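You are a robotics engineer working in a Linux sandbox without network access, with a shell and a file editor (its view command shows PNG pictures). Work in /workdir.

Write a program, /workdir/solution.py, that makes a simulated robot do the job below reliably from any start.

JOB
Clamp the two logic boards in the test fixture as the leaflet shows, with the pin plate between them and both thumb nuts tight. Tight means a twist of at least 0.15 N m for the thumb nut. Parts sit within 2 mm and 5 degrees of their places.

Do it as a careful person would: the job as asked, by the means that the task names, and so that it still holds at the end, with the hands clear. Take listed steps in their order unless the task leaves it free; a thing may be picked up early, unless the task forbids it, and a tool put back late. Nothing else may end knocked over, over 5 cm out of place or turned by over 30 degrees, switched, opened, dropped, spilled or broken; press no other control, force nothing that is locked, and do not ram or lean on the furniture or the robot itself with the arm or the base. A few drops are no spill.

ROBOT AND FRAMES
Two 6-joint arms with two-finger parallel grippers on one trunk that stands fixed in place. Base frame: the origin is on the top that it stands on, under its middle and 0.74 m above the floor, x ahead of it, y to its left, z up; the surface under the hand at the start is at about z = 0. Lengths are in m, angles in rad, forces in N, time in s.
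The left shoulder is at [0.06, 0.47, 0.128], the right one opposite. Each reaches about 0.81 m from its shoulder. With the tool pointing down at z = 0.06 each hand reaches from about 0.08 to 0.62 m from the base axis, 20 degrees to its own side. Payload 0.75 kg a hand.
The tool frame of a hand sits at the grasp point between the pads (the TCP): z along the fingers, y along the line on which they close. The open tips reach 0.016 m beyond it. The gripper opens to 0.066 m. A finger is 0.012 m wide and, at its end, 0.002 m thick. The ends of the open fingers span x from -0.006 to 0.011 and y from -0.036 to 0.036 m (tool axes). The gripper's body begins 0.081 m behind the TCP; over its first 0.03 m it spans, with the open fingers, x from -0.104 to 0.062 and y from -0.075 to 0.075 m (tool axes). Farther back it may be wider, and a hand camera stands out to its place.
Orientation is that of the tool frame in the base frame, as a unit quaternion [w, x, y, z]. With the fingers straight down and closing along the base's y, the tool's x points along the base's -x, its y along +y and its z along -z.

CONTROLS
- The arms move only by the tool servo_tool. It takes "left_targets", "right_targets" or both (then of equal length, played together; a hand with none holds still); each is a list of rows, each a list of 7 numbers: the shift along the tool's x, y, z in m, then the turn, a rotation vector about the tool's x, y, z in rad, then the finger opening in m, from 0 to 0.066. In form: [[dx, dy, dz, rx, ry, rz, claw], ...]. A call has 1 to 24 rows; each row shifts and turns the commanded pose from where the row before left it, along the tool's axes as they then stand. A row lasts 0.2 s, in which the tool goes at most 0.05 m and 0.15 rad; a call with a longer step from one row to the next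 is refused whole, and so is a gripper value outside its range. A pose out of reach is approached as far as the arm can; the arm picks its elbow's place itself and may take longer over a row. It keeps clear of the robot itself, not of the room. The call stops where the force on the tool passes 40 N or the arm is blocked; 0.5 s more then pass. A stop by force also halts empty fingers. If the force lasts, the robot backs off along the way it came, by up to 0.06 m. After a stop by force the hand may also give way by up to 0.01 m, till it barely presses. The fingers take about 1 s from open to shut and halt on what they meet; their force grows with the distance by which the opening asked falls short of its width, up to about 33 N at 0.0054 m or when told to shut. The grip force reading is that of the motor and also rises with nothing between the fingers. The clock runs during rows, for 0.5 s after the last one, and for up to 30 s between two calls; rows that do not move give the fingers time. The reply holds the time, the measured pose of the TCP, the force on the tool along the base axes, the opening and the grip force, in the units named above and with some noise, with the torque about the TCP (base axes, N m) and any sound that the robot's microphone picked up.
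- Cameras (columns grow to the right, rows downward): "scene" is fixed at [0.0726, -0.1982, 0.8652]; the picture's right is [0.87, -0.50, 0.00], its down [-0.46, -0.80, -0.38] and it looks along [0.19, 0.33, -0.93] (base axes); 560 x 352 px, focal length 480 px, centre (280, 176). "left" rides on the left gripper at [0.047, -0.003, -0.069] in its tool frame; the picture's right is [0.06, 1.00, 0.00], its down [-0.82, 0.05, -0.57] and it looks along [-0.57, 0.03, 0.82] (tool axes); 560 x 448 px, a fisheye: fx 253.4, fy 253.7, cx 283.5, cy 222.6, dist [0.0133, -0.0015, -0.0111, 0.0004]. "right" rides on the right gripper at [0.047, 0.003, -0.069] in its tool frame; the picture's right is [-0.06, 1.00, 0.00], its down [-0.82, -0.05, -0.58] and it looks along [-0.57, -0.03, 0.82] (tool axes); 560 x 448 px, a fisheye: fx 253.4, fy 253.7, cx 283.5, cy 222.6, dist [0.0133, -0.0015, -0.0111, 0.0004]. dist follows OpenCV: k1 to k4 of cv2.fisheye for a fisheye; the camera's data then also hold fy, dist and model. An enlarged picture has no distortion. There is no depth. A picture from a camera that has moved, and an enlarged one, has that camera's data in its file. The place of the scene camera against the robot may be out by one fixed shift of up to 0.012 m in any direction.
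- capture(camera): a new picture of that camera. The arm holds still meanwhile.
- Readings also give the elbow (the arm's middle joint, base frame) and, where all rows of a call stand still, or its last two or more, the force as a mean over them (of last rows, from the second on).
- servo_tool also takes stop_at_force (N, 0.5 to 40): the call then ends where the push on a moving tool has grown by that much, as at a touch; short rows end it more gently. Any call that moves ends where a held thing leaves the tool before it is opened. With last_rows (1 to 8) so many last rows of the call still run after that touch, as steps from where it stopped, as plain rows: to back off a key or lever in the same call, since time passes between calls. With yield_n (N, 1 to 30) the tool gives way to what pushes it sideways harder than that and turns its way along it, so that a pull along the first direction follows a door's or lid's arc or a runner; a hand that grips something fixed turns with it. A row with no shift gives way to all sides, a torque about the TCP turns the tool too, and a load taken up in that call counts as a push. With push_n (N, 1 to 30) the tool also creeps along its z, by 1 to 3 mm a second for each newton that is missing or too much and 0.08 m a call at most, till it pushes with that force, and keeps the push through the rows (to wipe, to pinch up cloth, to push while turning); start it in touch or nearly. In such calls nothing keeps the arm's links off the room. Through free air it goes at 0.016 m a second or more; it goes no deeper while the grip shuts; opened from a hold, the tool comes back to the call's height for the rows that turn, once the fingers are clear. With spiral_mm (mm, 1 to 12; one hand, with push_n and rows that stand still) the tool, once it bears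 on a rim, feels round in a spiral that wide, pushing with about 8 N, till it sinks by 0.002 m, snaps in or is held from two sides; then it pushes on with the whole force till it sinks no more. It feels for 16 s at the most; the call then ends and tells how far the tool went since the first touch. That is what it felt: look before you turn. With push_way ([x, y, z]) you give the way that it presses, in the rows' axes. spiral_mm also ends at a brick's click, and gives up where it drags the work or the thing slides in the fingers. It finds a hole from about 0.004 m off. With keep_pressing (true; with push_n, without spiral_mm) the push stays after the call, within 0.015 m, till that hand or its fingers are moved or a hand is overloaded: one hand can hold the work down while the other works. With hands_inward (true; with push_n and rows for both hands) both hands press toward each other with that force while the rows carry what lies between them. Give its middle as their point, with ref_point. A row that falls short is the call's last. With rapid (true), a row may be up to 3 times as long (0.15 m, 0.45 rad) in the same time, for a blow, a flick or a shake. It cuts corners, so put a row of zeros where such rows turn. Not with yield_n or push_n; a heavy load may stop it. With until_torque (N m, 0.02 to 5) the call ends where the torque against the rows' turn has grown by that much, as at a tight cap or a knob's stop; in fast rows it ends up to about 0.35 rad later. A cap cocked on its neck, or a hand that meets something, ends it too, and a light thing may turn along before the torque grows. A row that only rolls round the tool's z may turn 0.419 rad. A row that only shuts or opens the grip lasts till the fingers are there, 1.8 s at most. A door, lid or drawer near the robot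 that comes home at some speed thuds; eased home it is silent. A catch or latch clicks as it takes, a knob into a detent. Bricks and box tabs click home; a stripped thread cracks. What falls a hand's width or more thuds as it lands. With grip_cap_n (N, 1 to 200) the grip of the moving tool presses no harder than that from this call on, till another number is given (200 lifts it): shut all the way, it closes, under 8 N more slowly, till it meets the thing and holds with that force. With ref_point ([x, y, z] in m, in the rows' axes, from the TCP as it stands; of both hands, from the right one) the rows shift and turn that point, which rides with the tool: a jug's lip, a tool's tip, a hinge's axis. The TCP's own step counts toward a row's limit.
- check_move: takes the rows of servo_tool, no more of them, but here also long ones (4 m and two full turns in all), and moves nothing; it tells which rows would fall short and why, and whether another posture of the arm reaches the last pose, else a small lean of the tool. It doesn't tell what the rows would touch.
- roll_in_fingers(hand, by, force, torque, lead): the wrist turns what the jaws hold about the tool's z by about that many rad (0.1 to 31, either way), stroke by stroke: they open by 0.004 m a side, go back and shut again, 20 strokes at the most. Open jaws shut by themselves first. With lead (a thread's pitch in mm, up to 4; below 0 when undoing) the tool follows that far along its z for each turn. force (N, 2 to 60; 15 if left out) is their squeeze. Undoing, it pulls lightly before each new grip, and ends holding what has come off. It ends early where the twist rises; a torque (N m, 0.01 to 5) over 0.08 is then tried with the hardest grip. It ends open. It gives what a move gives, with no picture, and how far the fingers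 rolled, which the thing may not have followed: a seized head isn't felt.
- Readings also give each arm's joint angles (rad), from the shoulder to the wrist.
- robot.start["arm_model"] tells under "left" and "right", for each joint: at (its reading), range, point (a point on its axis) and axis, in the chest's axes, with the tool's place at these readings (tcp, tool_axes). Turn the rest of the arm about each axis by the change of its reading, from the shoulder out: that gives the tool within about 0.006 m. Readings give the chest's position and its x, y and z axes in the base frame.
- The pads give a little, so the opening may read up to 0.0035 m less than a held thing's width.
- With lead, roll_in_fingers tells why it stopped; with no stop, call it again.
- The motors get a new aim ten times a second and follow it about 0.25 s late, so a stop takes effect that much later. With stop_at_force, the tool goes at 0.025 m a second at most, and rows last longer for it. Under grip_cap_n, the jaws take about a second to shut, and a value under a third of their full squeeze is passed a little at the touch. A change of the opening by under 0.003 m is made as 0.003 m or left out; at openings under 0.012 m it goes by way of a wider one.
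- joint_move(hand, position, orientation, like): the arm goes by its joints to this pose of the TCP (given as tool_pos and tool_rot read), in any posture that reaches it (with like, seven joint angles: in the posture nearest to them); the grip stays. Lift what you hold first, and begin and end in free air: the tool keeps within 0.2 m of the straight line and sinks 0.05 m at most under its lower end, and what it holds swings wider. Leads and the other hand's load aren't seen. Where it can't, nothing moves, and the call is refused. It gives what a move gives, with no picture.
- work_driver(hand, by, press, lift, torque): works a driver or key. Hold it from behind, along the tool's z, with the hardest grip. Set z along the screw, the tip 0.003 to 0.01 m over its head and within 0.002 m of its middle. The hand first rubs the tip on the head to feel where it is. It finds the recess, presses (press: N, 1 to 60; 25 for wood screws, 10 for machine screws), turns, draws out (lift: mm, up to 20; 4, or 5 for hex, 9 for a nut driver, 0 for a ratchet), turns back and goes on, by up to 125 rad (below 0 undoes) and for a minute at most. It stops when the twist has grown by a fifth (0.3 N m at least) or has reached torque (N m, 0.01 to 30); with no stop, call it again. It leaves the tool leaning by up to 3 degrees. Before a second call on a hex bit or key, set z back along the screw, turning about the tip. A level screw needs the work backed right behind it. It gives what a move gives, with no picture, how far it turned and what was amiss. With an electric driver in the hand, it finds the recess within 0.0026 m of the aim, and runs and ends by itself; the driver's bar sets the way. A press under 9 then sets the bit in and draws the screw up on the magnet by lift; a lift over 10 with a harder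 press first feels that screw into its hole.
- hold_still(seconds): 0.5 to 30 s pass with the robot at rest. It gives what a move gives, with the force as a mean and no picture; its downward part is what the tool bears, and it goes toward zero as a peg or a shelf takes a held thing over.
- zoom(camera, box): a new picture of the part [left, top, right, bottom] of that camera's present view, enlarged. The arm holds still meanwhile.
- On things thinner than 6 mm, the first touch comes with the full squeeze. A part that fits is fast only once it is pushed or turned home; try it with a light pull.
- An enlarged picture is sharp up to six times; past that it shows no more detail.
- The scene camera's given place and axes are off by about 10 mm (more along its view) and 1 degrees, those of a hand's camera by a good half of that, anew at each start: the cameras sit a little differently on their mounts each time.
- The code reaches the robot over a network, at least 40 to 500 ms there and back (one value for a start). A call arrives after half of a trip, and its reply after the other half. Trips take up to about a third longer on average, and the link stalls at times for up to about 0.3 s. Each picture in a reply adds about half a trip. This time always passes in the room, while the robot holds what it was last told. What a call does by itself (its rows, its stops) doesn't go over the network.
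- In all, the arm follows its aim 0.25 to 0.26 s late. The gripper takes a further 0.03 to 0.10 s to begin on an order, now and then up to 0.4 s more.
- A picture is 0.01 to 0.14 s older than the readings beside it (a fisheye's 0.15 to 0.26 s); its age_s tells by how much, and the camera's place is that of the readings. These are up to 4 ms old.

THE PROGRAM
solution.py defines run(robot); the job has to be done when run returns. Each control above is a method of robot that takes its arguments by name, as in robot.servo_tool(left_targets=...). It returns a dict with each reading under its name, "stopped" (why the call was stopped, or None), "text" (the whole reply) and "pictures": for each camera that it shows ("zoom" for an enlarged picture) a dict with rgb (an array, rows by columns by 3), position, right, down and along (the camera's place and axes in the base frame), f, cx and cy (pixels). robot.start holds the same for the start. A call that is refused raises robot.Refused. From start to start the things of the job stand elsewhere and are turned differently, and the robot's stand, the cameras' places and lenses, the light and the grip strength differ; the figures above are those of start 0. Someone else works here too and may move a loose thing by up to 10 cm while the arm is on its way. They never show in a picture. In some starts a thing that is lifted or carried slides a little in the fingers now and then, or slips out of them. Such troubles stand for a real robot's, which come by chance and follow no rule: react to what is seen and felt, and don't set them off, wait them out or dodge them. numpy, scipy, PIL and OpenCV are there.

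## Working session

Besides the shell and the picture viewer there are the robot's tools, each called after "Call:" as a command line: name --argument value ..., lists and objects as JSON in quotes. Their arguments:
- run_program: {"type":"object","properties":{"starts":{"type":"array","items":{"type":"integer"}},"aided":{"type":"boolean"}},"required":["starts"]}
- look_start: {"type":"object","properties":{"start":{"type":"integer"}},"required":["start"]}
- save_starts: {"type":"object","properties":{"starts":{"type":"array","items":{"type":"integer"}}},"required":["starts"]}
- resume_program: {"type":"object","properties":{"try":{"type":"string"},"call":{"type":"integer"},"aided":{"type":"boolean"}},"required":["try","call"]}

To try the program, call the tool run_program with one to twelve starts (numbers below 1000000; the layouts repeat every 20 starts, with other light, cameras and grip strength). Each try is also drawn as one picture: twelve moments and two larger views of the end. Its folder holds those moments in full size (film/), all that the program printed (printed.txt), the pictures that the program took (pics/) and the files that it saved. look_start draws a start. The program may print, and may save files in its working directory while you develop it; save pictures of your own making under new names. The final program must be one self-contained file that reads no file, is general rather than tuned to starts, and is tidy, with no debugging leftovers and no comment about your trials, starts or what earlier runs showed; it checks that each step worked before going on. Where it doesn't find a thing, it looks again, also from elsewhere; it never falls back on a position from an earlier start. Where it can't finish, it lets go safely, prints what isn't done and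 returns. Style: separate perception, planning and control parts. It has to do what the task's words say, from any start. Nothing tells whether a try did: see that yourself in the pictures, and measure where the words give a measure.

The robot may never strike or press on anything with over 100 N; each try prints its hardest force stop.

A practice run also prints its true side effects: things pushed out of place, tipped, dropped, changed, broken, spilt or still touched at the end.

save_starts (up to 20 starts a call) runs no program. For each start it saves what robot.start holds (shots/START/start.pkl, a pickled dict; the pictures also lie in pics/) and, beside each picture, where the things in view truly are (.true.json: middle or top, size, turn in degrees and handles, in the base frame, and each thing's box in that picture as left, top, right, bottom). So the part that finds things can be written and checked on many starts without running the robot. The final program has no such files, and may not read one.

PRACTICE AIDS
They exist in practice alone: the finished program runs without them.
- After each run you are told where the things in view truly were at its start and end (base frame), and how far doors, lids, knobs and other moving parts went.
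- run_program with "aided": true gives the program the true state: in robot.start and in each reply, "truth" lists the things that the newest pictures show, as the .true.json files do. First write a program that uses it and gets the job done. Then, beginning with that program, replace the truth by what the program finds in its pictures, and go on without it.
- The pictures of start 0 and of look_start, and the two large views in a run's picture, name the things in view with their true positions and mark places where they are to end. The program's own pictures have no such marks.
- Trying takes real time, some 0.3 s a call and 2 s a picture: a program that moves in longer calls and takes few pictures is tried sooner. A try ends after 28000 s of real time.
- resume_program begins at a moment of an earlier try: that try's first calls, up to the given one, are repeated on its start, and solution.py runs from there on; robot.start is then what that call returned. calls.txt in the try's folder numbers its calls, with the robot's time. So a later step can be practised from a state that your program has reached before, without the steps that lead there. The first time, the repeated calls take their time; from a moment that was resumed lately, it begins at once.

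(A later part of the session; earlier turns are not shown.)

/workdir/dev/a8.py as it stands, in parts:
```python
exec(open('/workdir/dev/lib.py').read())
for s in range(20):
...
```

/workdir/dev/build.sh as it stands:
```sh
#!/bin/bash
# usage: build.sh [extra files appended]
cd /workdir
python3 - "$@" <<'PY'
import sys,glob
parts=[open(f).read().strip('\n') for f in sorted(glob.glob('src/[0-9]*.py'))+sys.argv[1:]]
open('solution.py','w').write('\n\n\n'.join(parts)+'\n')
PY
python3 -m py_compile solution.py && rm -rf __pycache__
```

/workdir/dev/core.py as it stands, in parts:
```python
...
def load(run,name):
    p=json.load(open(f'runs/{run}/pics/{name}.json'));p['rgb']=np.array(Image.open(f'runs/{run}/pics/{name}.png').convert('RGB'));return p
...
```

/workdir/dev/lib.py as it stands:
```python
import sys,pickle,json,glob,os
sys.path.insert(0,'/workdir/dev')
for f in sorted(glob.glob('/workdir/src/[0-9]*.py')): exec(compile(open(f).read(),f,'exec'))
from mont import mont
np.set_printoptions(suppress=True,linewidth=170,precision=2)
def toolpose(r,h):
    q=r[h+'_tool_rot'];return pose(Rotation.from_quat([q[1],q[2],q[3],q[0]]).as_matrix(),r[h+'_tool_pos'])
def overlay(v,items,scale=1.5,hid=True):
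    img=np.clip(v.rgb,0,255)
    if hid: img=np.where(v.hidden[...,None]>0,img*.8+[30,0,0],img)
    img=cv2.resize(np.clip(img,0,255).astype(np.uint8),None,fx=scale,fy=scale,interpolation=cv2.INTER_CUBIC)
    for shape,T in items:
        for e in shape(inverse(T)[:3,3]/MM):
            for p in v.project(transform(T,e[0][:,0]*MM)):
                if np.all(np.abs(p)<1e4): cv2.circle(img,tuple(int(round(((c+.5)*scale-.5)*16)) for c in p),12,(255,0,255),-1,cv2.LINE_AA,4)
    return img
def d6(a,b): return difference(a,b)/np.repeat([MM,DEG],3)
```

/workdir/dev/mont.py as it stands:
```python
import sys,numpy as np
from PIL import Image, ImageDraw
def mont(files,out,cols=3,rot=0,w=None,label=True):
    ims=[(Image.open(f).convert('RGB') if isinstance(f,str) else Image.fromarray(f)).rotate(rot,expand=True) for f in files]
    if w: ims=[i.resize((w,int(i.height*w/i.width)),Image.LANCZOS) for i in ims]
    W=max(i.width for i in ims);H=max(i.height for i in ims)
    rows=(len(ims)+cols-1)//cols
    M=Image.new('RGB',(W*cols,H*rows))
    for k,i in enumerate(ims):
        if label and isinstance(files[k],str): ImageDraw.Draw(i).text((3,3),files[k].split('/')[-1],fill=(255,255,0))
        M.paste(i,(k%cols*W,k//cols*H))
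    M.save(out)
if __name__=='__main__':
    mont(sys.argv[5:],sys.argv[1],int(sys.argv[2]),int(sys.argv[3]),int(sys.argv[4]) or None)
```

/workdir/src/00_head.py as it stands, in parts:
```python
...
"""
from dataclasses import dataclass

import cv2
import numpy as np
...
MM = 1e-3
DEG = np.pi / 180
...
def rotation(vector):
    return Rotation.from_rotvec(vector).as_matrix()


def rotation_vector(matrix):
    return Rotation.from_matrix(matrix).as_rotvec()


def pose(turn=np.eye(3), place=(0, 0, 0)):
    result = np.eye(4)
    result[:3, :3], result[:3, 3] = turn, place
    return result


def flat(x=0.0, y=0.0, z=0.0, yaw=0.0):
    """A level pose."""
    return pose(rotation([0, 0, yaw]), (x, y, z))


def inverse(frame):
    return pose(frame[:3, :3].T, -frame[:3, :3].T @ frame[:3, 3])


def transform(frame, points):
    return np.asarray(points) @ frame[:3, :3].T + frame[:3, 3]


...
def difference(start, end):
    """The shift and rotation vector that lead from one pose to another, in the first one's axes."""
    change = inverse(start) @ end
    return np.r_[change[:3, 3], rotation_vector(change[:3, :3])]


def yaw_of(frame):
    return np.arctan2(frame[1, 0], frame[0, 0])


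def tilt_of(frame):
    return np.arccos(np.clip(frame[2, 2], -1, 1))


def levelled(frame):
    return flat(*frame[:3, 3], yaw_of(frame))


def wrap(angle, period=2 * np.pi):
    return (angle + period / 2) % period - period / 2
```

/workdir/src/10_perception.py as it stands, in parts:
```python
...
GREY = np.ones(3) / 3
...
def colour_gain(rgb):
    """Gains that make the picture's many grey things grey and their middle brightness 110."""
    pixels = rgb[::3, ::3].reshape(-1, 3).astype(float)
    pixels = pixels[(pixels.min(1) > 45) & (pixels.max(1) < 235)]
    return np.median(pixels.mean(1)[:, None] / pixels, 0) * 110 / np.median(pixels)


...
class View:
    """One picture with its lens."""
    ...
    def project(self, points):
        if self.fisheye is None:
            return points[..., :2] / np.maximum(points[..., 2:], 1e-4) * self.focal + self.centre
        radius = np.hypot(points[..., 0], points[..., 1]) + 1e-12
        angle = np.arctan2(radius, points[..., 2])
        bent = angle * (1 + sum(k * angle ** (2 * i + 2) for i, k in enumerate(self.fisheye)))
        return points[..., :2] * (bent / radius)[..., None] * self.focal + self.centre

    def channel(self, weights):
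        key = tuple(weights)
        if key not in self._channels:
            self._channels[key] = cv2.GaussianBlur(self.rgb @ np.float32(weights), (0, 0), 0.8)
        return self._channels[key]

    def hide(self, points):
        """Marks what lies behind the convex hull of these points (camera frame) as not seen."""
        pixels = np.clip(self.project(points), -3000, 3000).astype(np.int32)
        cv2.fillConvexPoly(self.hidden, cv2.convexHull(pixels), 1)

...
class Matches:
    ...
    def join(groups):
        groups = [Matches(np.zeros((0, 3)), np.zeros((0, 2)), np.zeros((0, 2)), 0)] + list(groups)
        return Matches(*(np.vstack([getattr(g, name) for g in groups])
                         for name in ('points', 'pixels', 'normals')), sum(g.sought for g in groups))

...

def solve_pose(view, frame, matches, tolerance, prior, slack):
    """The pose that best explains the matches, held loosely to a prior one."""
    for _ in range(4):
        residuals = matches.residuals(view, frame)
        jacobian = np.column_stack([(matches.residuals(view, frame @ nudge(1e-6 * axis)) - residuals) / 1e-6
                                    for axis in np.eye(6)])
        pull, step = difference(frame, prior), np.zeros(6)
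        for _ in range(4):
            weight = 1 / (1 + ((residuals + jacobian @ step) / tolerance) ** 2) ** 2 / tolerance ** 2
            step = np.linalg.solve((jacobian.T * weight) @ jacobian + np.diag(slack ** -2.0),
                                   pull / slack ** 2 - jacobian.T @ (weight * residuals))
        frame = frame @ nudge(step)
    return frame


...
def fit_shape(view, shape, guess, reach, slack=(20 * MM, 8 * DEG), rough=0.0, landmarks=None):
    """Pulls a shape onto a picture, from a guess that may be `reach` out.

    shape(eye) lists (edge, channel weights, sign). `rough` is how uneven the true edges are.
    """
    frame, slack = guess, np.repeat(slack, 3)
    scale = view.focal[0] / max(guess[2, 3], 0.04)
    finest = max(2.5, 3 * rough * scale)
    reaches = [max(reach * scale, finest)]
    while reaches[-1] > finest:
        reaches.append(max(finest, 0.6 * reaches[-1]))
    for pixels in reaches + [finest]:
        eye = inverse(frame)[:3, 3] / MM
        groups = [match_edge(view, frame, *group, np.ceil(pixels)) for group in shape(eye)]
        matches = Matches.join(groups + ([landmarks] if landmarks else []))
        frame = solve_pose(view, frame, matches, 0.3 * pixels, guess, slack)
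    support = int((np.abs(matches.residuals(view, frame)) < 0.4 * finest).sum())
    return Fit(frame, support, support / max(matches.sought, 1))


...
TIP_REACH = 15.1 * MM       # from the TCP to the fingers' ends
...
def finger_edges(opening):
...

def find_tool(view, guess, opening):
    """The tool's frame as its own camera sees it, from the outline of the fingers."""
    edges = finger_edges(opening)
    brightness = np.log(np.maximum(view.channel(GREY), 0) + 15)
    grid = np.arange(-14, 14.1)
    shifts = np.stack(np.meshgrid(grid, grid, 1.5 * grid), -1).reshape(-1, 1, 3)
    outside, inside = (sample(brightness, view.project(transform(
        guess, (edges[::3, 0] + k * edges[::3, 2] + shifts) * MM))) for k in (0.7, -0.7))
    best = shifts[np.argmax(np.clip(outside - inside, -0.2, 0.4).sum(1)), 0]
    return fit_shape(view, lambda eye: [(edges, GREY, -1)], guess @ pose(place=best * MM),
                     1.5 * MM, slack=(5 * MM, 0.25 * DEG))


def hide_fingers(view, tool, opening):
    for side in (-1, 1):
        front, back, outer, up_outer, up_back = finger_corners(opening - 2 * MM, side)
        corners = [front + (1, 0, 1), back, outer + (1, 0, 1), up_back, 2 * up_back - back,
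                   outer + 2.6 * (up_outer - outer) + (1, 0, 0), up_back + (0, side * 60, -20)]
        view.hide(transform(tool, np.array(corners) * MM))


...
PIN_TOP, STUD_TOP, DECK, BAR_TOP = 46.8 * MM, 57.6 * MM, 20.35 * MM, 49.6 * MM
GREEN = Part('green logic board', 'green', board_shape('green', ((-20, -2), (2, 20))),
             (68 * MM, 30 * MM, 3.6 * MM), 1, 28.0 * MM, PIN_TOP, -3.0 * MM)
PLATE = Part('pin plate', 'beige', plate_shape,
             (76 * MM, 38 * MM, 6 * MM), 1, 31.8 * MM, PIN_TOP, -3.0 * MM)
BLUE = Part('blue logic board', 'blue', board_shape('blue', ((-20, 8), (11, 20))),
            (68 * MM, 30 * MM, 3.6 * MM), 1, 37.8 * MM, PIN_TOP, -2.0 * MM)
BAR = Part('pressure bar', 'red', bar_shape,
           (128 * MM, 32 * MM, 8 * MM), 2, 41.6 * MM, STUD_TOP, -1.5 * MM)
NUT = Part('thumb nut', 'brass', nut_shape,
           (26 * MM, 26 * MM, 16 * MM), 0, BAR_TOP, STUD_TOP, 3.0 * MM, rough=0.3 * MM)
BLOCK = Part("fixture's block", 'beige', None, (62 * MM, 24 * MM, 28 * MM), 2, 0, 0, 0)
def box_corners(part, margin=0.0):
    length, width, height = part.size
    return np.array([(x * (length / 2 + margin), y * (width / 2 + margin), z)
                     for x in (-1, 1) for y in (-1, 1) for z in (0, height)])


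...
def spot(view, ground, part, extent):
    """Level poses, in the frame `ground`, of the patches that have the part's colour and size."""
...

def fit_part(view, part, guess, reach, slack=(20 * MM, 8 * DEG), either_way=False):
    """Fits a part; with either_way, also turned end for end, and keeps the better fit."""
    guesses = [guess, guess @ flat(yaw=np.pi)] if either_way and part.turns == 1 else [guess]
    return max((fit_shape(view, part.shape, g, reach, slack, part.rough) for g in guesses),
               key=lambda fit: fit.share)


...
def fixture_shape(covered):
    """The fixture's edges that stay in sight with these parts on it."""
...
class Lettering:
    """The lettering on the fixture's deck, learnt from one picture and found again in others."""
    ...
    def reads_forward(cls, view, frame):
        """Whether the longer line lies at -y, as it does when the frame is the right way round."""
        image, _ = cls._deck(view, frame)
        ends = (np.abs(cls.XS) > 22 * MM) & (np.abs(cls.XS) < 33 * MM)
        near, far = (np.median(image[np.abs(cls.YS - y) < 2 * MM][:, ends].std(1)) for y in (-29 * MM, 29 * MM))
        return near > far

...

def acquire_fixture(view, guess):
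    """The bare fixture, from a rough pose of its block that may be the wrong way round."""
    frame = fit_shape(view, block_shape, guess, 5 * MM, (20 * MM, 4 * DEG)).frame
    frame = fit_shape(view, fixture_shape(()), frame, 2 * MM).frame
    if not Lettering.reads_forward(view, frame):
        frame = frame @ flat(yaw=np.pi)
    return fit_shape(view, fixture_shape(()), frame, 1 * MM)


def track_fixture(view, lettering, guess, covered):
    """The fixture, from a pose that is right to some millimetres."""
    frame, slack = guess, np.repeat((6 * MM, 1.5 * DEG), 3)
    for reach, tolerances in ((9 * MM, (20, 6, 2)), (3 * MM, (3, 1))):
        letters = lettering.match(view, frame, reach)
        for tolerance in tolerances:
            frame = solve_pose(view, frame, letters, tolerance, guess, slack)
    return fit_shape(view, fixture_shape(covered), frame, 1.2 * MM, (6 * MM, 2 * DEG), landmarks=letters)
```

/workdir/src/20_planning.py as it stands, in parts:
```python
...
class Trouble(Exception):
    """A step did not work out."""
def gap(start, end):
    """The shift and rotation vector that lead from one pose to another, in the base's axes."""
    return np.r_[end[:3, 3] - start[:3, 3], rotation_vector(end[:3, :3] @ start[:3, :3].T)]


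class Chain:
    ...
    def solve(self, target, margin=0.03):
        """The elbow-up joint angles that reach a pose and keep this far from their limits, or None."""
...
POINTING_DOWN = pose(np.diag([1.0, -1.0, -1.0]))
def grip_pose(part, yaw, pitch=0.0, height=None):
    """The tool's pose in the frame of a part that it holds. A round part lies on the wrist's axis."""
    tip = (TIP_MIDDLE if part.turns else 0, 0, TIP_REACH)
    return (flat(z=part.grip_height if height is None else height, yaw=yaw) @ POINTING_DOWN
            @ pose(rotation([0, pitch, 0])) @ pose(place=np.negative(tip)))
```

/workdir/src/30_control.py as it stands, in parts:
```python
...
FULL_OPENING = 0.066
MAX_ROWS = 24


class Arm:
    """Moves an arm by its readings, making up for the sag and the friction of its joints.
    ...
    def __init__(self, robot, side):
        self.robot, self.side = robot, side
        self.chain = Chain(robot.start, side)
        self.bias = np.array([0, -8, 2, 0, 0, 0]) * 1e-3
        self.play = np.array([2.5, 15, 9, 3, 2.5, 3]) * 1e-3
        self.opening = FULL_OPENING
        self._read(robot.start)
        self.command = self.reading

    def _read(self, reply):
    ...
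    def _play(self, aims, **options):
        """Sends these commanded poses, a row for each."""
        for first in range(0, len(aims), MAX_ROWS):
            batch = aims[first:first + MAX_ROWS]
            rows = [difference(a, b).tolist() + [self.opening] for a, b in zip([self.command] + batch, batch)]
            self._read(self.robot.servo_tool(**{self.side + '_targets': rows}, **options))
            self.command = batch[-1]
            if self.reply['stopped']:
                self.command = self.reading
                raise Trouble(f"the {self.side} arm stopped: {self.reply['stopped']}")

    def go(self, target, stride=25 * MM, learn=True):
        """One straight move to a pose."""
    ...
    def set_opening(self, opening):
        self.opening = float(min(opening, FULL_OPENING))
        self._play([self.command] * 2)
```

```bash
cd /workdir; df -h . | tail -1; cat >> src/20_planning.py <<'EOF'


def raised(frame, height):
    return flat(z=height) @ frame


def upright(place, yaw=np.pi):
    """The tool pointing down at a place."""
    return flat(*place, yaw) @ POINTING_DOWN


def strain(chain, tools):
    """How awkward these tool poses are for an arm; infinite if one is out of reach."""
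    total = 0.0
    for tool in tools:
        joints = chain.solve(tool, margin=0.12)
        if joints is None:
            return np.inf
        total += 0.1 / joints[2] + 0.02 * joints[5] ** 2
    return total / len(tools)


def room(points, obstacles):
    """The least distance from these points to the footprints of (length, width, pose) things."""
    least = np.inf
    for length, width, frame in obstacles:
        outside = np.abs(transform(inverse(frame), points)[:, :2]) - (length / 2, width / 2)
        least = min(least, np.linalg.norm(np.maximum(outside, 0), axis=1).min())
    return least


def finger_footprint(tool, opening):
    return transform(tool, [(x, side * (opening / 2 + out), TIP_REACH)
                            for side in (-1, 1) for x, out in ((-7 * MM, 3 * MM), (12 * MM, 8 * MM))])
EOF
cat >> src/30_control.py <<'EOF'

    def jump(self, target):
        """Goes by the joints, after which the commanded pose is known exactly."""
        x, y, z, w = Rotation.from_matrix(target[:3, :3]).as_quat().tolist()
        self._read(self.robot.joint_move(hand=self.side, position=target[:3, 3].tolist(), orientation=[w, x, y, z]))
        self.command = self.reading if self.reply['stopped'] else target


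class Hand(Arm):
    """An arm with its camera, and its own map of where things are.

    The tool truly leans a few degrees from its reading. The map's poses have that taken out.
    """

    def __init__(self, robot, side):
        super().__init__(robot, side)
        picture = robot.start['pictures'][side]
        self.gain = colour_gain(picture['rgb'])
        self.lens = View(picture, self.gain)
        self.mount = inverse(self.lens.given) @ self.reading      # the tool in the camera's frame
        self.lean = np.eye(3)
        self.fixture = None
        self.lettering = None

    @property
    def tool(self):
        return pose(self.lean @ self.reading[:3, :3], self.reading[:3, 3])

    @property
    def camera(self):
        return self.tool @ inverse(self.mount)

    @property
    def ground(self):
        return 0.0 if self.fixture is None else self.fixture[2, 3]

    def as_read(self, tool):
        return pose(self.lean.T @ tool[:3, :3], tool[:3, 3])

    def look(self, points=None):
        """A picture, enlarged round these points of the map if there are any."""
        if points is None:
            picture = self.robot.capture(camera=self.side)['pictures'][self.side]
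        else:
            box = self.lens.box_round(transform(inverse(self.camera), points))
            picture = self.robot.zoom(camera=self.side, box=box)['pictures']['zoom']
        view = View(picture, self.gain)
        hide_fingers(view, self.mount, self.width)
        return view

    def level_by(self, seen):
        """Takes the fixture, given in the camera's frame, as the measure of what is level."""
        up = (self.camera @ seen)[:3, 2]
        self.lean = rotation(np.cross(up, (0, 0, 1))) @ self.lean
        self.fixture = levelled(self.camera @ seen)

    def move(self, tool, **options):
        self.go(self.as_read(tool), **options)

    def travel(self, tool):
        """Goes to a pose over the top of everything on the bench."""
        floor = self.ground + TRAVEL_HEIGHT
        if self.tool[2, 3] < floor - 6 * MM:
            self.move(raised(self.tool, floor - self.tool[2, 3]), stride=12 * MM)
        if tool[2, 3] < floor:
            self.move(raised(tool, floor - tool[2, 3]))
            self.move(tool, stride=12 * MM)
        else:
            self.move(tool)

    def settle(self, tool, sideways, upward, tries=8):
        """Goes to a nearby pose and corrects until it is reached this closely."""
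        for _ in range(tries):
            self.move(tool, stride=8 * MM)
            miss = gap(self.tool, tool)
            if np.hypot(*miss[:2]) < sideways and abs(miss[2]) < upward:
                return True
        return False
EOF
python3 - <<'EOF'
s=open('/workdir/src/30_control.py').read()
s=s.replace("MAX_ROWS = 24\n","MAX_ROWS = 24\nTRAVEL_HEIGHT = 95 * MM     # of the TCP over the job board\n")
s=s.replace("np.array([0, -8, 2, 0, 0, 0])","np.array([0, -17, -7, 0, 0, 0])").replace("[2.5, 15, 9, 3, 2.5, 3]","[2.5, 13, 8, 2.5, 3, 2.5]")
open('/workdir/src/30_control.py','w').write(s)
s=open('/workdir/src/10_perception.py').read()
s=s.replace('''    def channel(self, weights):''','''    def box_round(self, points):
        """The square within the picture that comes nearest to holding these points."""
        pixels = np.clip(self.project(points), 0, self.size)
        low, high = pixels.min(0), pixels.max(0)
        half = np.clip((high - low).max() / 2, 40, self.size.min() / 2)
        middle = np.clip((low + high) / 2, half, self.size - half)
        return [int(value) for value in (*(middle - half), *(middle + half))]

    def channel(self, weights):''')
open('/workdir/src/10_perception.py','w').write(s)
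EOF
cat > src/40_job.py <<'EOF'
# ======================================================================================
# The job
# ======================================================================================

BENCH = ((0.04, 0.56), (-0.42, 0.42))
VANTAGES = ((0.21, 0.10, 0.22), (0.30, 0.18, 0.20), (0.24, 0.0, 0.18))
PARKING = (0.34, 0.33, 0.25)
FIXTURE_CORNERS = np.array([(x, y, DECK) for x in (-64 * MM, 64 * MM) for y in (-38 * MM, 38 * MM)])


def on_side(hand, place):
    return place[0], place[1] * np.sign(hand.chain.shoulder[1]), place[2]


def square_round(frame, half):
    return [(frame[k, 3] - half, frame[k, 3] + half) for k in (0, 1)]


def apart(one, other):
    return np.linalg.norm(one[:2, 3] - other[:2, 3])


class Job:
    def __init__(self, robot):
        self.hands = [Hand(robot, side) for side in ('left', 'right')]
        self.active = None
        self.loose = []         # (part, rough pose)
        self.placed = []

    def use(self, hand):
        if self.active not in (None, hand):
            self.active.travel(upright(on_side(self.active, PARKING)))
        self.active = hand

    def calibrate(self, hand):
        tips = [(x, y, z) for x in (-20 * MM, 20 * MM) for y in (-48 * MM, 48 * MM) for z in (-20 * MM, 20 * MM)]
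        fit = find_tool(hand.look(transform(hand.tool, tips)), hand.mount, hand.width)
        hand.mount = fit.frame

    def identify(self, hand, part, guess):
        view = hand.look(transform(guess, box_corners(part, 12 * MM)))
        to_camera = inverse(hand.camera)
        for found in spot(view, to_camera @ flat(z=guess[2, 3]), part, square_round(guess, 0.09))[:1]:
            fit = fit_part(view, part, to_camera @ raised(found, guess[2, 3]), 4 * MM, (20 * MM, 3 * DEG), True)
            if fit.share > 0.5:
                return hand.camera @ fit.frame
        return None

    def survey(self, hand):
        self.use(hand)
        hand.travel(upright(on_side(hand, VANTAGES[0])))
        self.calibrate(hand)
        view = hand.look()
        ground = inverse(hand.camera) @ flat(z=0.006)
        for guess in spot(view, ground, BLOCK, BENCH)[:4]:
            guess = raised(guess, 0.006)
            close = hand.look(transform(guess, FIXTURE_CORNERS * 1.2))
            fit = acquire_fixture(close, inverse(hand.camera) @ guess)
            if fit.share > 0.6:
                hand.level_by(fit.frame)
                break
        else:
            raise Trouble('no fixture')
        ground = inverse(hand.camera) @ flat(z=hand.ground + 0.008)
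        for part in (GREEN, PLATE, BLUE, BAR, NUT):
            for guess in spot(view, ground, part, BENCH)[:4]:
                guess = raised(guess, hand.ground + 0.008)
                if apart(guess, hand.fixture) < 0.04 or any(p is part and (part is not NUT or apart(f, guess) < 0.025) for p, f in self.loose):
                    continue
                frame = self.identify(hand, part, guess)
                if frame is not None:
                    self.loose.append((part, levelled(frame)))
        grips = [hand.fixture @ flat(z=PIN_TOP + 30 * MM) @ grip_pose(GREEN, yaw, pitch * DEG) for yaw in (0, np.pi) for pitch in (0, -8, 8)]
        hand.travel(min(grips, key=lambda g: strain(hand.chain, [hand.as_read(g)]) + 0.5 * tilt_of(g @ POINTING_DOWN)))
        view = hand.look(transform(hand.fixture, FIXTURE_CORNERS))
        guess = inverse(hand.camera) @ hand.fixture
        found = spot(view, guess, BLOCK, ((-0.06, 0.06), (-0.05, 0.05)))
        fit = acquire_fixture(view, guess @ found[0])
        hand.level_by(fit.frame)
        hand.lettering = Lettering(view, fit.frame)

    def plan(self, part, frame, goals):
        options = []
        for hand in self.hands:
            for yaw in (0, np.pi):
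                for pitch in np.array([0, -8, 8, -16, 16]) * DEG:
                    grip = grip_pose(part, yaw, pitch)
                    for goal in goals:
                        tools = [raised(frame, h) @ grip for h in (0, 0.07)]
                        tools += [hand.fixture @ raised(goal, h) @ grip for h in (part.seat, 0.08)]
                        options.append((strain(hand.chain, [hand.as_read(t) for t in tools]) + abs(pitch), hand, grip, goal))
        return min(options, key=lambda option: option[0])[1:]

    def refit(self, hand, part, frame, reach):
        view = hand.look(transform(frame, box_corners(part, 8 * MM)))
        slack = (20 * MM, 8 * DEG if part.turns else 1 * DEG)
        fit = fit_part(view, part, inverse(hand.camera) @ frame, reach, slack)
        if fit.share < 0.5:
            raise Trouble(f'lost sight of the {part.name}')
        return hand.camera @ fit.frame

    def pick(self, hand, part, frame, grip):
        self.use(hand)
        hand.opening = FULL_OPENING
        hand.travel(raised(frame, 40 * MM) @ grip)
        view = hand.look()
        found = spot(view, inverse(hand.camera) @ flat(z=frame[2, 3]), part, square_round(frame, 0.14))
        guess = raised(min(found, key=lambda f: apart(f, frame)), frame[2, 3])
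        seen = self.identify(hand, part, guess)
        if part.turns != 1:
            seen = seen @ flat(yaw=wrap(yaw_of(frame) - yaw_of(seen)) - wrap(yaw_of(frame) - yaw_of(seen), np.pi) if part.turns else yaw_of(frame) - yaw_of(seen))
        frame = seen
        hand.opening = part.size[1] + 14 * MM
        hand.settle(raised(frame, part.size[2] + 8 * MM) @ grip, 1.5 * MM, 2.5 * MM)
        frame = self.refit(hand, part, frame, 3 * MM)
        hand.settle(frame @ grip, 0.7 * MM, 0.7 * MM)
        frame = self.refit(hand, part, frame, 2 * MM)
        hand.set_opening(0)
        held = inverse(hand.tool) @ self.refit(hand, part, frame, 2 * MM)
        hand.move(raised(hand.tool, 15 * MM), stride=8 * MM)
        return inverse(hand.tool) @ self.refit(hand, part, hand.tool @ held, 2 * MM)

    def sight(self, hand, part, frame):
        """The part's pose, and with it anew the fixture's."""
        view = hand.look(np.vstack([transform(hand.fixture, FIXTURE_CORNERS), transform(frame, box_corners(part, 4 * MM))]))
        to_camera = inverse(hand.camera)
        fit = fit_part(view, part, to_camera @ frame, 2 * MM, (20 * MM, 8 * DEG if part.turns else 1 * DEG))
        view.hide(transform(fit.frame, box_corners(part, 0.5 * MM)))
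        for other in self.placed:
            view.hide(transform(to_camera @ hand.fixture @ flat(z=other.seat), box_corners(other, 1 * MM)))
        hand.level_by(track_fixture(view, hand.lettering, to_camera @ hand.fixture, self.placed).frame)
        return hand.camera @ fit.frame

    def put_on(self, hand, part, held, goal):
        def tool_at(height):
            return hand.fixture @ raised(goal, height) @ inverse(held)
        hand.travel(tool_at(part.guide_top + 16 * MM))
        for height in (6 * MM, 2.5 * MM):
            held = inverse(hand.tool) @ self.sight(hand, part, hand.tool @ held) if False else self.hold(hand, part, held)
            hand.settle(tool_at(part.guide_top + height), 0.5 * MM, 1.0 * MM)
        held = self.hold(hand, part, held)
        release = part.seat + max(1.0 * MM, 1.5 * MM - part.grip_height if part is BLUE else 0)
        for height in (part.guide_top - 1.5 * MM, part.guide_top - 4 * MM, release):
            hand.move(tool_at(height), stride=4 * MM, learn=False)
            held = self.hold(hand, part, held)
        hand.set_opening(part.size[1] + 10 * MM)
        hand.move(raised(hand.tool, 25 * MM), stride=8 * MM)
        hand.set_opening(FULL_OPENING)
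        self.sight(hand, part, hand.fixture @ raised(goal, part.seat))
        self.placed.append(part)

    def hold(self, hand, part, held):
        frame = self.sight(hand, part, hand.tool @ held)
        return inverse(hand.tool) @ frame

    def run(self):
        for hand in self.hands:
            hand.jump(upright(on_side(hand, PARKING)))
        for hand in self.hands[::-1]:
            self.survey(hand)
        for part in (GREEN, PLATE, BLUE, BAR):
            frame = next(f for p, f in self.loose if p is part)
            hand, grip, goal = self.plan(part, frame, [flat(yaw=k * np.pi) for k in range(part.turns)])
            self.put_on(hand, part, self.pick(hand, part, frame, grip), goal)


def run(robot):
    Job(robot).run()
EOF
cat > dev/debug.py <<'EOF'
# ---- development logger (not part of the final program) ----
import pickle as _pickle, traceback as _tb, inspect as _inspect
_LOG=[];_PICS=[];_N=[0];_OUT=open('trace.txt','w')
np.set_printoptions(suppress=True,precision=1,linewidth=200)
def _say(*a): print(*a,file=_OUT,flush=True)
def _d6(a,b): return difference(a,b)/np.repeat([MM,DEG],3)
def _where(): return '/'.join(f.function for f in _inspect.stack(0)[2:8][::-1] if not f.function.startswith(('_','<','run','w_')))
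class _Proxy:
    def __init__(s,r): s.r=r;s.start=r.start;s.Refused=r.Refused
    def __getattr__(s,n):
        f=getattr(s.r,n)
        def w_(**k):
            out=f(**k);_N[0]+=1
            if n not in('servo_tool','zoom','capture'): _say(f'[{_N[0]}]',n,k,'->',' | '.join(l for l in out['text'].split('\n') if not l.startswith(('chest','left_elbow','right_elbow','left_' if k.get('hand')=='right' else 'right_' if k.get('hand')=='left' else 'chest'))))
            elif n=='servo_tool':
                extra=[l for l in out['text'].split('\n') if not l.startswith(('chest','left_','right_','clock'))]
                if extra: _say(f'[{_N[0]}]  TEXT',extra)
            return out
        return w_
_vi=View.__init__
def _view_init(s,picture,gain):
    _vi(s,picture,gain);s.k=len(_PICS);s.call=_N[0]
    _PICS.append(({**{k:v for k,v in picture.items() if k!='rgb'},'png':cv2.imencode('.png',np.asarray(picture['rgb'],np.uint8))[1]},gain))
View.__init__=_view_init
def _wrap(name):
    f=globals()[name]
    def w_(view,*a,**k):
        hid=np.packbits(view.hidden);out=f(view,*a,**k)
        args=[x.name if isinstance(x,Part) else [p.name for p in x] if isinstance(x,(list,tuple)) and x and isinstance(x[0],Part) else x.patches if isinstance(x,Lettering) else x for x in a]
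        guess=next(x for x in a if isinstance(x,np.ndarray))
        _LOG.append((name,view.k,hid,args,k,(out.frame,out.support,out.share),_where()))
        _say(f'  #{len(_LOG)-1} pic{view.k}@{view.call} {_where()}:{name} {args[0] if name=="fit_part" else ""} {_d6(guess,out.frame)} n={out.support} share={out.share:.2f}')
        return out
    globals()[name]=w_
for _n in ('fit_part','track_fixture','acquire_fixture','find_tool'): _wrap(_n)
_go=Arm.go
def _go2(s,target,*a,**k):
    r0=s.reading
    try: _go(s,target,*a,**k)
    finally: _say(f'[{_N[0]}] {s.side[0]} {_where()} step {gap(r0,target)[:3]*1e3} miss {gap(target,s.reading)[:3]*1e3} F {s.reply[s.side+"_ft_force"]} w {s.width*1e3:.1f} g {s.reply[s.side+"_grasp_force"]}')
Arm.go=_go2
_so=Arm.set_opening
def _so2(s,*a,**k):
    _so(s,*a,**k);_say(f'[{_N[0]}] {s.side[0]} opening {a} -> {s.width*1e3:.1f} g {s.reply[s.side+"_grasp_force"]}')
Arm.set_opening=_so2
_sight=Job.sight
def _sight2(s,hand,part,*a,**k):
    f=_sight(s,hand,part,*a,**k);rel=inverse(hand.fixture)@f
    _say(f'  == {part.name} in fixture {rel[:3,3]*1e3} tilt {rel[:2,2]/DEG} yaw {yaw_of(rel)/DEG:.1f} | fixture {hand.fixture[:3,3]*1e3} {yaw_of(hand.fixture)/DEG:.1f} lean {rotation_vector(hand.lean)/DEG} | in hand {(inverse(hand.tool)@f)[:3,3]*1e3}')
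    return f
Job.sight=_sight2
_run=run
def run(robot):
    try: _run(_Proxy(robot))
    except BaseException: _say(_tb.format_exc());raise
    finally: _pickle.dump((_PICS,_LOG),open('log.pkl','wb'))
EOF
cat >> dev/lib.py <<'EOF'
PARTS={p.name:p for p in (GREEN,PLATE,BLUE,BAR,NUT)}
class Run:
    def __init__(s,name):
        s.pics,s.log=pickle.load(open(f'/workdir/runs/{name}/log.pkl','rb'))
    def pic(s,k):
        p,g=s.pics[k];return View({**p,'rgb':cv2.imdecode(p['png'],1)},g)
    def view(s,i):
        e=s.log[i];v=s.pic(e[1]);v.hidden=np.unpackbits(e[2])[:v.hidden.size].reshape(v.hidden.shape).copy();return v
    def shape(s,i):
        e=s.log[i]
        if e[0]=='fit_part': return PARTS[e[3][0]].shape
        if e[0]=='find_tool': return lambda eye:[(finger_edges(e[3][1]),GREY,1)]
        if e[0]=='track_fixture': return fixture_shape([PARTS[n] for n in e[3][2]])
        return fixture_shape(())
    def img(s,i,scale=1,hid=True):
        e=s.log[i];im=overlay(s.view(i),[(s.shape(j),f[5][0]) for j,f in enumerate(s.log) if f[1]==e[1] and j<=i],scale,hid)
        cv2.putText(im,f'#{i} {e[5][2]:.2f} {e[6][-30:]}',(3,14),0,.5,(255,255,0));return im
EOF
cat > dev/show.py <<'EOF'
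exec(open('/workdir/dev/lib.py').read())
r=Run(sys.argv[1]);cols=int(sys.argv[2]);scale=float(sys.argv[3])
def one(a):
    if a[0]=='p':
        im=cv2.resize(np.clip(r.pic(int(a[1:])).rgb,0,255).astype(np.uint8),None,fx=scale,fy=scale,interpolation=cv2.INTER_CUBIC);cv2.putText(im,a,(3,14),0,.5,(255,255,0));return im
    return r.img(int(a),scale)
mont([one(a) for a in sys.argv[4:]],'/workdir/pics/a.png',cols)
EOF
dev/build.sh dev/debug.py
```

```text
/dev/vda        252G  1.7G   80G   3% /
```

Call:
run_program --starts '[1]'

```text
start 1: the program crashed; ended at 26 s after 21 calls; force stops 0; side effects: none; picture: runs/011_start1/film.png
truly, at the start (base frame, m): green logic board middle [0.185, 0.125, 0.016], turned -104.0 degrees; pin plate middle [0.172, -0.17, 0.017], turned -69.0 degrees; blue logic board middle [0.272, -0.175, 0.016], turned -12.0 degrees; pressure bar middle [0.27, 0.145, 0.018], turned -81.0 degrees; thumb nut middle [0.287, 0.01, 0.014], turned 124.0 degrees; thumb nut middle [0.3, -0.06, 0.014], turned 90.0 degrees; test fixture leaflet middle [0.477, -0.108, 0.133], turned -92.0 degrees; test fixture middle [0.205, -0.025, 0.035], turned -90.0 degrees; grey job board middle [0.23, -0.025, 0.007], turned -90.0 degrees; pencil middle [0.553, -0.419, 0.089], turned -29.0 degrees; pen middle [0.556, -0.45, 0.075], turned 29.0 degrees; marker pen middle [0.583, -0.418, 0.072], turned 17.0 degrees; pen middle [0.605, -0.421, 0.075], turned -152.0 degrees
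truly, at the end (base frame, m): green logic board middle [0.185, 0.125, 0.016], turned -104.0 degrees; pin plate middle [0.172, -0.17, 0.017], turned -69.0 degrees; blue logic board middle [0.272, -0.175, 0.016], turned -12.0 degrees; pressure bar middle [0.27, 0.145, 0.018], turned -81.0 degrees; thumb nut middle [0.287, 0.01, 0.014], turned 124.0 degrees; thumb nut middle [0.3, -0.06, 0.014], turned 90.0 degrees; test fixture middle [0.205, -0.025, 0.035], turned -90.0 degrees; grey job board middle [0.23, -0.025, 0.007], turned -90.0 degrees; pencil middle [0.553, -0.419, 0.089], turned -29.0 degrees; pen middle [0.556, -0.45, 0.075], turned 29.0 degrees; test fixture leaflet middle [0.477, -0.108, 0.133], turned -92.0 degrees; marker pen middle [0.583, -0.418, 0.072], turned 17.0 degrees; pen middle [0.58, -0.462, 0.075], turned 91.0 degrees; pen middle [0.605, -0.421, 0.075], turned -152.0 degrees; pencil middle [0.608, -0.45, 0.089], turned 150.0 degrees; pen pot middle [0.581, -0.434, 0.049], turned -90.0 degrees
Traceback (most recent call last):
  File "solution.py", line 1049, in run
    try: _run(_Proxy(robot))
         ~~~~^^^^^^^^^^^^^^^
  File "solution.py", line 993, in run
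    Job(robot).run()
    ~~~~~~~~~~~~~~^^
  File "solution.py", line 985, in run
    self.survey(hand)
    ~~~~~~~~~~~^^^^^^
  File "solution.py", line 888, in survey
    raise Trouble('no fixture')
<run_path>.Trouble: no fixture
```

```bash
cd /workdir; cut -c1-230 runs/011_start1/trace.txt | head -50; python3 - <<'EOF'
exec(open('/workdir/dev/lib.py').read())
r=Run('011_start1');print(len(r.pics),len(r.log))
EOF
```

```text
[1] joint_move {'hand': 'left', 'position': [0.34, 0.33, 0.25], 'orientation': [0.0, 6.123233995736766e-17, 1.0, 0.0]} -> clock: 1.3 | left_tool_pos: [0.3413, 0.3284, 0.2432] | left_tool_rot: [-0.011, 0.001, 1.0, 0.005] | left_ft_
[2] joint_move {'hand': 'right', 'position': [0.34, -0.33, 0.25], 'orientation': [0.0, 6.123233995736766e-17, 1.0, 0.0]} -> clock: 2.7 | right_tool_pos: [0.3418, -0.3289, 0.2442] | right_tool_rot: [-0.011, 0.002, 1.0, -0.006] | ri
[3]  TEXT ["right joints allow a turn about the tool's z of: [1.745, -4.189]"]
[3] r survey/travel/move step [-131.8  228.9  -24.2] miss [ 0.  -0.2 -1.2] F [-0.9, -3.0, -0.7] w 66.0 g 0.0
  #0 pic2@4 survey/calibrate:find_tool  [-1.  -4.6  5.7  0.2 -0.1 -0. ] n=55 share=0.98
  #1 pic4@6 survey:acquire_fixture  [ 1.5  1.2 -4.6  1.7 -3.5 -0.6] n=231 share=0.95
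  #2 pic5@7 survey/identify:fit_part green logic board [   0.2    0.     1.2   -0.6    0.2 -179.9] n=193 share=0.97
  #3 pic6@8 survey/identify:fit_part pin plate [-0.2  0.   0.5 -0.4  0.5 -0. ] n=171 share=0.91
  #4 pic7@9 survey/identify:fit_part blue logic board [ 1.5 -0.7 -2.  -0.1 -0.7  0.3] n=181 share=0.92
  #5 pic8@10 survey/identify:fit_part pressure bar [-2.3  2.  -2.  -0.2  0.2  0.2] n=204 share=1.00
  #6 pic9@11 survey/identify:fit_part thumb nut [  8.1   1.7 -14.3  -0.8   1.6  -0. ] n=154 share=0.92
  #7 pic10@12 survey/identify:fit_part thumb nut [ 9.2 -0.7 -8.2  6.1  2.2 -0. ] n=61 share=0.36
[13]  TEXT ["right joints allow a turn about the tool's z of: [3.316, -2.618]"]
[13] r survey/travel/move step [  -3.4   73.6 -118.7] miss [-0.2  0.1  0.1] F [-0.4, -3.2, -0.4] w 66.0 g 0.1
[14]  TEXT ["right joints allow a turn about the tool's z of: [3.316, -2.618]"]
[14] r survey/travel/move step [ 0.2 -0.1 -6.2] miss [-0.3 -0.3 -0.1] F [0.3, 0.5, 1.1] w 66.0 g 0.0
  #8 pic11@15 survey:acquire_fixture  [ 3.9 -0.2  0.   0.5  1.   0.5] n=199 share=0.96
[16]  TEXT ["right joints allow a turn about the tool's z of: [3.316, -2.618]"]
[16] r survey/use/travel/move step [0.  0.  6.3] miss [ 0.1  0.2 -0.2] F [0.4, 0.7, -2.1] w 66.0 g 0.1
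[17]  TEXT ["right joints allow a turn about the tool's z of: [2.443, -3.491]"]
[17] r survey/use/travel/move step [ 133.6 -303.3  150. ] miss [-0.5 -0.2  5.4] F [-0.1, 0.2, -1.9] w 66.0 g 0.0
[18]  TEXT ["left joints allow a turn about the tool's z of: [4.189, -1.745]"]
[18] l survey/travel/move step [-131.3 -228.4  -23.2] miss [ 3.2  0.  -0.4] F [-1.1, 2.8, -0.6] w 66.0 g 0.1
  #9 pic12@19 survey/calibrate:find_tool  [-0.7 -3.7 -6.   0.1 -0.1 -0.1] n=29 share=1.00
  #10 pic14@21 survey:acquire_fixture  [-8.7 -2.4  9.3 -1.4  4.   0.7] n=122 share=0.50
Traceback (most recent call last):
  File "solution.py", line 1049, in run
    try: _run(_Proxy(robot))
         ~~~~^^^^^^^^^^^^^^^
  File "solution.py", line 993, in run
    Job(robot).run()
    ~~~~~~~~~~~~~~^^
  File "solution.py", line 985, in run
    self.survey(hand)
    ~~~~~~~~~~~^^^^^^
  File "solution.py", line 888, in survey
    raise Trouble('no fixture')
<run_path>.Trouble: no fixture

15 11
```

```bash
cd /workdir; python3 dev/show.py 011_start1 4 0.8 0 p3 1 2 3 4 5 6 7 8 9 10
```

```text
(no output)
```

View /workdir/pics/a.png

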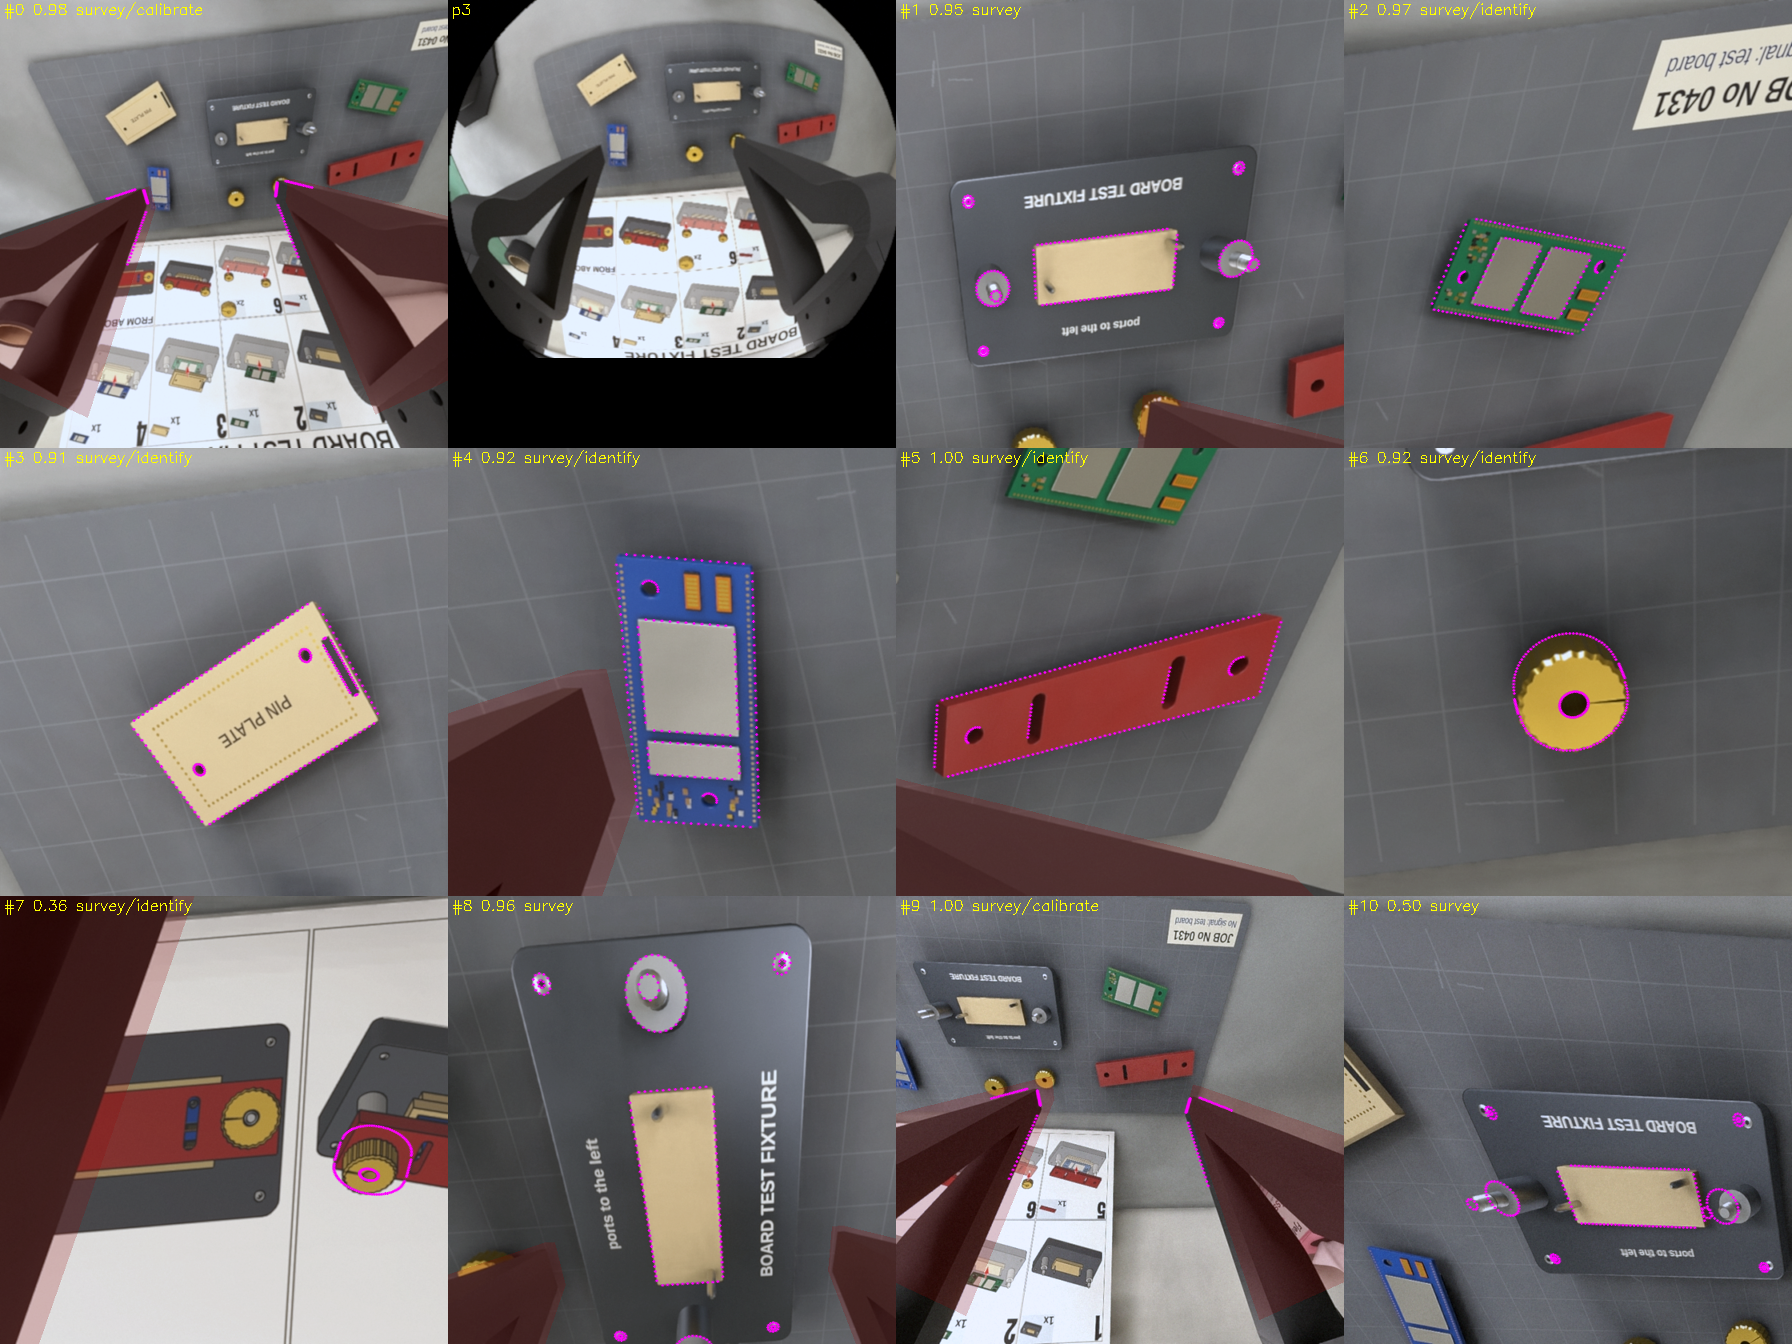

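```bash
cd /workdir; python3 - <<'EOF'
s=open('src/10_perception.py').read()
i=s.index("def acquire_fixture");j=s.index("def track_fixture")
s=s[:i]+'''def acquire_fixture(view, guess):
    """The bare fixture, from a rough pose that may be tilted and the wrong way round."""
    best = None
    for tilt in sorted(product((0, -3.5, 3.5, -7, 7), repeat=2), key=np.linalg.norm)[:21]:
        frame = guess @ flat(z=DECK) @ pose(rotation(np.r_[tilt, 0] * DEG)) @ flat(z=-DECK)
        frame = fit_shape(view, block_shape, frame, 5 * MM, (30 * MM, 0.4 * DEG)).frame
        fit = fit_shape(view, fixture_shape(()), frame, 2 * MM)
        if best is None or fit.share > best.share:
            best = fit
        if best.share > 0.85:
            break
    turn = 0 if Lettering.reads_forward(view, best.frame) else np.pi
    return fit_shape(view, fixture_shape(()), best.frame @ flat(yaw=turn), 1 * MM)


'''+s[j:]
s=s.replace('''    frame, slack = guess, np.repeat(slack, 3)
    scale''','''    frame, slack = guess, spread(*slack)
    scale''')
s=s.replace('''def solve_pose(''','''def spread(shift, tilt):
    """How far a pose may be out along and about its three axes. Its yaw is left free."""
    return np.array([shift, shift, shift, tilt, tilt, max(tilt, 5 * DEG)])


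def solve_pose(''')
s=s.replace("    frame, slack = guess, np.repeat((6 * MM, 1.5 * DEG), 3)","    frame, slack = guess, spread(6 * MM, 1.5 * DEG)")
# keep the tight prior on all turns for the fingers
s=s.replace('''def spread(shift, tilt):
    """How far a pose may be out along and about its three axes. Its yaw is left free."""
    return np.array([shift, shift, shift, tilt, tilt, max(tilt, 5 * DEG)])''','''def spread(shift, tilt, yaw=5 * DEG):
    """How far a pose may be out along and about its three axes."""
    return np.array([shift, shift, shift, tilt, tilt, yaw])''')
s=s.replace("slack=(5 * MM, 0.25 * DEG))","slack=(5 * MM, 0.25 * DEG, 0.25 * DEG))")
s=s.replace('''    edges = finger_edges(opening)
    brightness''','''    edges = finger_edges(opening)
    view.hidden[:] = 0
    brightness''')
open('src/10_perception.py','w').write(s)
s=open('src/00_head.py').read()
s=s.replace("from dataclasses import dataclass\n","from dataclasses import dataclass\nfrom itertools import product\n")
open('src/00_head.py','w').write(s)
s=open('src/40_job.py').read()
s=s.replace("((0.21, 0.10, 0.22), (0.30","((0.26, 0.10, 0.29), (0.30")
open('src/40_job.py','w').write(s)
s=open('dev/debug.py').read()
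s=s.replace("('chest','left_','right_','clock')","('chest','left_','right_','clock','left joints','right joints')")
s=s.replace("if n not in('servo_tool','zoom','capture')","if n not in('servo_tool','zoom','capture','joint_move')")
open('dev/debug.py','w').write(s)
EOF
python3 - <<'EOF'
exec(open('/workdir/dev/lib.py').read())
import time
r=Run('011_start1')
for i in (1,8,10):
    t=time.time();f=acquire_fixture(r.view(i),r.log[i][3][0]);print(d6(r.log[i][3][0],f.frame),f.share,time.time()-t)
for i in (0,9):
    f=find_tool(r.view(i),*r.log[i][3]);print(d6(r.log[i][3][0],f.frame),f.share,f.support)
EOF
dev/build.sh dev/debug.py
```

```text
[ 1.48  1.17 -4.64  1.72 -3.52 -0.62] 0.9462809917355371 0.05656623840332031
[ 3.88 -0.25  0.03  0.51  0.96  0.55] 0.9663461538461539 0.05222368240356445
[-7.47 -2.37  8.35 -1.58 -2.06 -0.13] 0.8966942148760331 0.04709315299987793
[-0.56 -4.95  4.32  0.26 -0.11 -0.2 ] 1.0 108
[-1.45 -3.36 -5.71  0.42 -0.09 -0.13] 1.0 108
```

Call:
run_program --starts '[1]'

```text
start 1: the program crashed; ended at 226 s after 208 calls; force stops 0; side effects: none; picture: runs/012_start1/film.png
truly, at the start (base frame, m): green logic board middle [0.185, 0.125, 0.016], turned -104.0 degrees; pin plate middle [0.172, -0.17, 0.017], turned -69.0 degrees; blue logic board middle [0.272, -0.175, 0.016], turned -12.0 degrees; pressure bar middle [0.27, 0.145, 0.018], turned -81.0 degrees; thumb nut middle [0.287, 0.01, 0.014], turned 124.0 degrees; thumb nut middle [0.3, -0.06, 0.014], turned 90.0 degrees; test fixture leaflet middle [0.477, -0.108, 0.133], turned -92.0 degrees; test fixture middle [0.205, -0.025, 0.035], turned -90.0 degrees; grey job board middle [0.23, -0.025, 0.007], turned -90.0 degrees; pencil middle [0.553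, -0.419, 0.089], turned -29.0 degrees; pen middle [0.556, -0.45, 0.075], turned 29.0 degrees; marker pen middle [0.583, -0.418, 0.072], turned 17.0 degrees; pen middle [0.605, -0.421, 0.075], turned -152.0 degrees
truly, at the end (base frame, m): pin plate middle [0.205, -0.025, 0.041], turned -90.0 degrees; blue logic board middle [0.205, -0.025, 0.045], turned -90.0 degrees; pressure bar middle [0.206, -0.025, 0.052], turned -90.0 degrees; thumb nut middle [0.287, 0.01, 0.014], turned 124.0 degrees; thumb nut middle [0.3, -0.06, 0.014], turned 90.0 degrees; test fixture middle [0.205, -0.025, 0.035], turned -90.0 degrees; grey job board middle [0.23, -0.025, 0.007], turned -90.0 degrees; test fixture leaflet middle [0.477, -0.108, 0.133], turned -92.0 degrees; pencil middle [0.553, -0.419, 0.089], turned -29.0 degrees; pen middle [0.556, -0.45, 0.075], turned 29.0 degrees; marker pen middle [0.583, -0.418, 0.072], turned 17.0 degrees; pen middle [0.58, -0.462, 0.075], turned 91.0 degrees; pen middle [0.605, -0.421, 0.075], turned -152.0 degrees; pencil middle [0.608, -0.45, 0.089], turned 150.0 degrees; pen pot middle [0.581, -0.434, 0.049], turned -90.0 degrees; duct tape middle [0.55, -0.56, 0.024], turned -90.0 degrees
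Traceback (most recent call last):
  File "solution.py", line 1064, in run
    finally: _pickle.dump((_PICS,_LOG),open('log.pkl','wb'))
             ~~~~~~~~~~~~^^^^^^^^^^^^^^^^^^^^^^^^^^^^^^^^^^^
_pickle.PicklingError: Can't pickle <class '<run_path>.Part'>: import of module '<run_path>' failed
```

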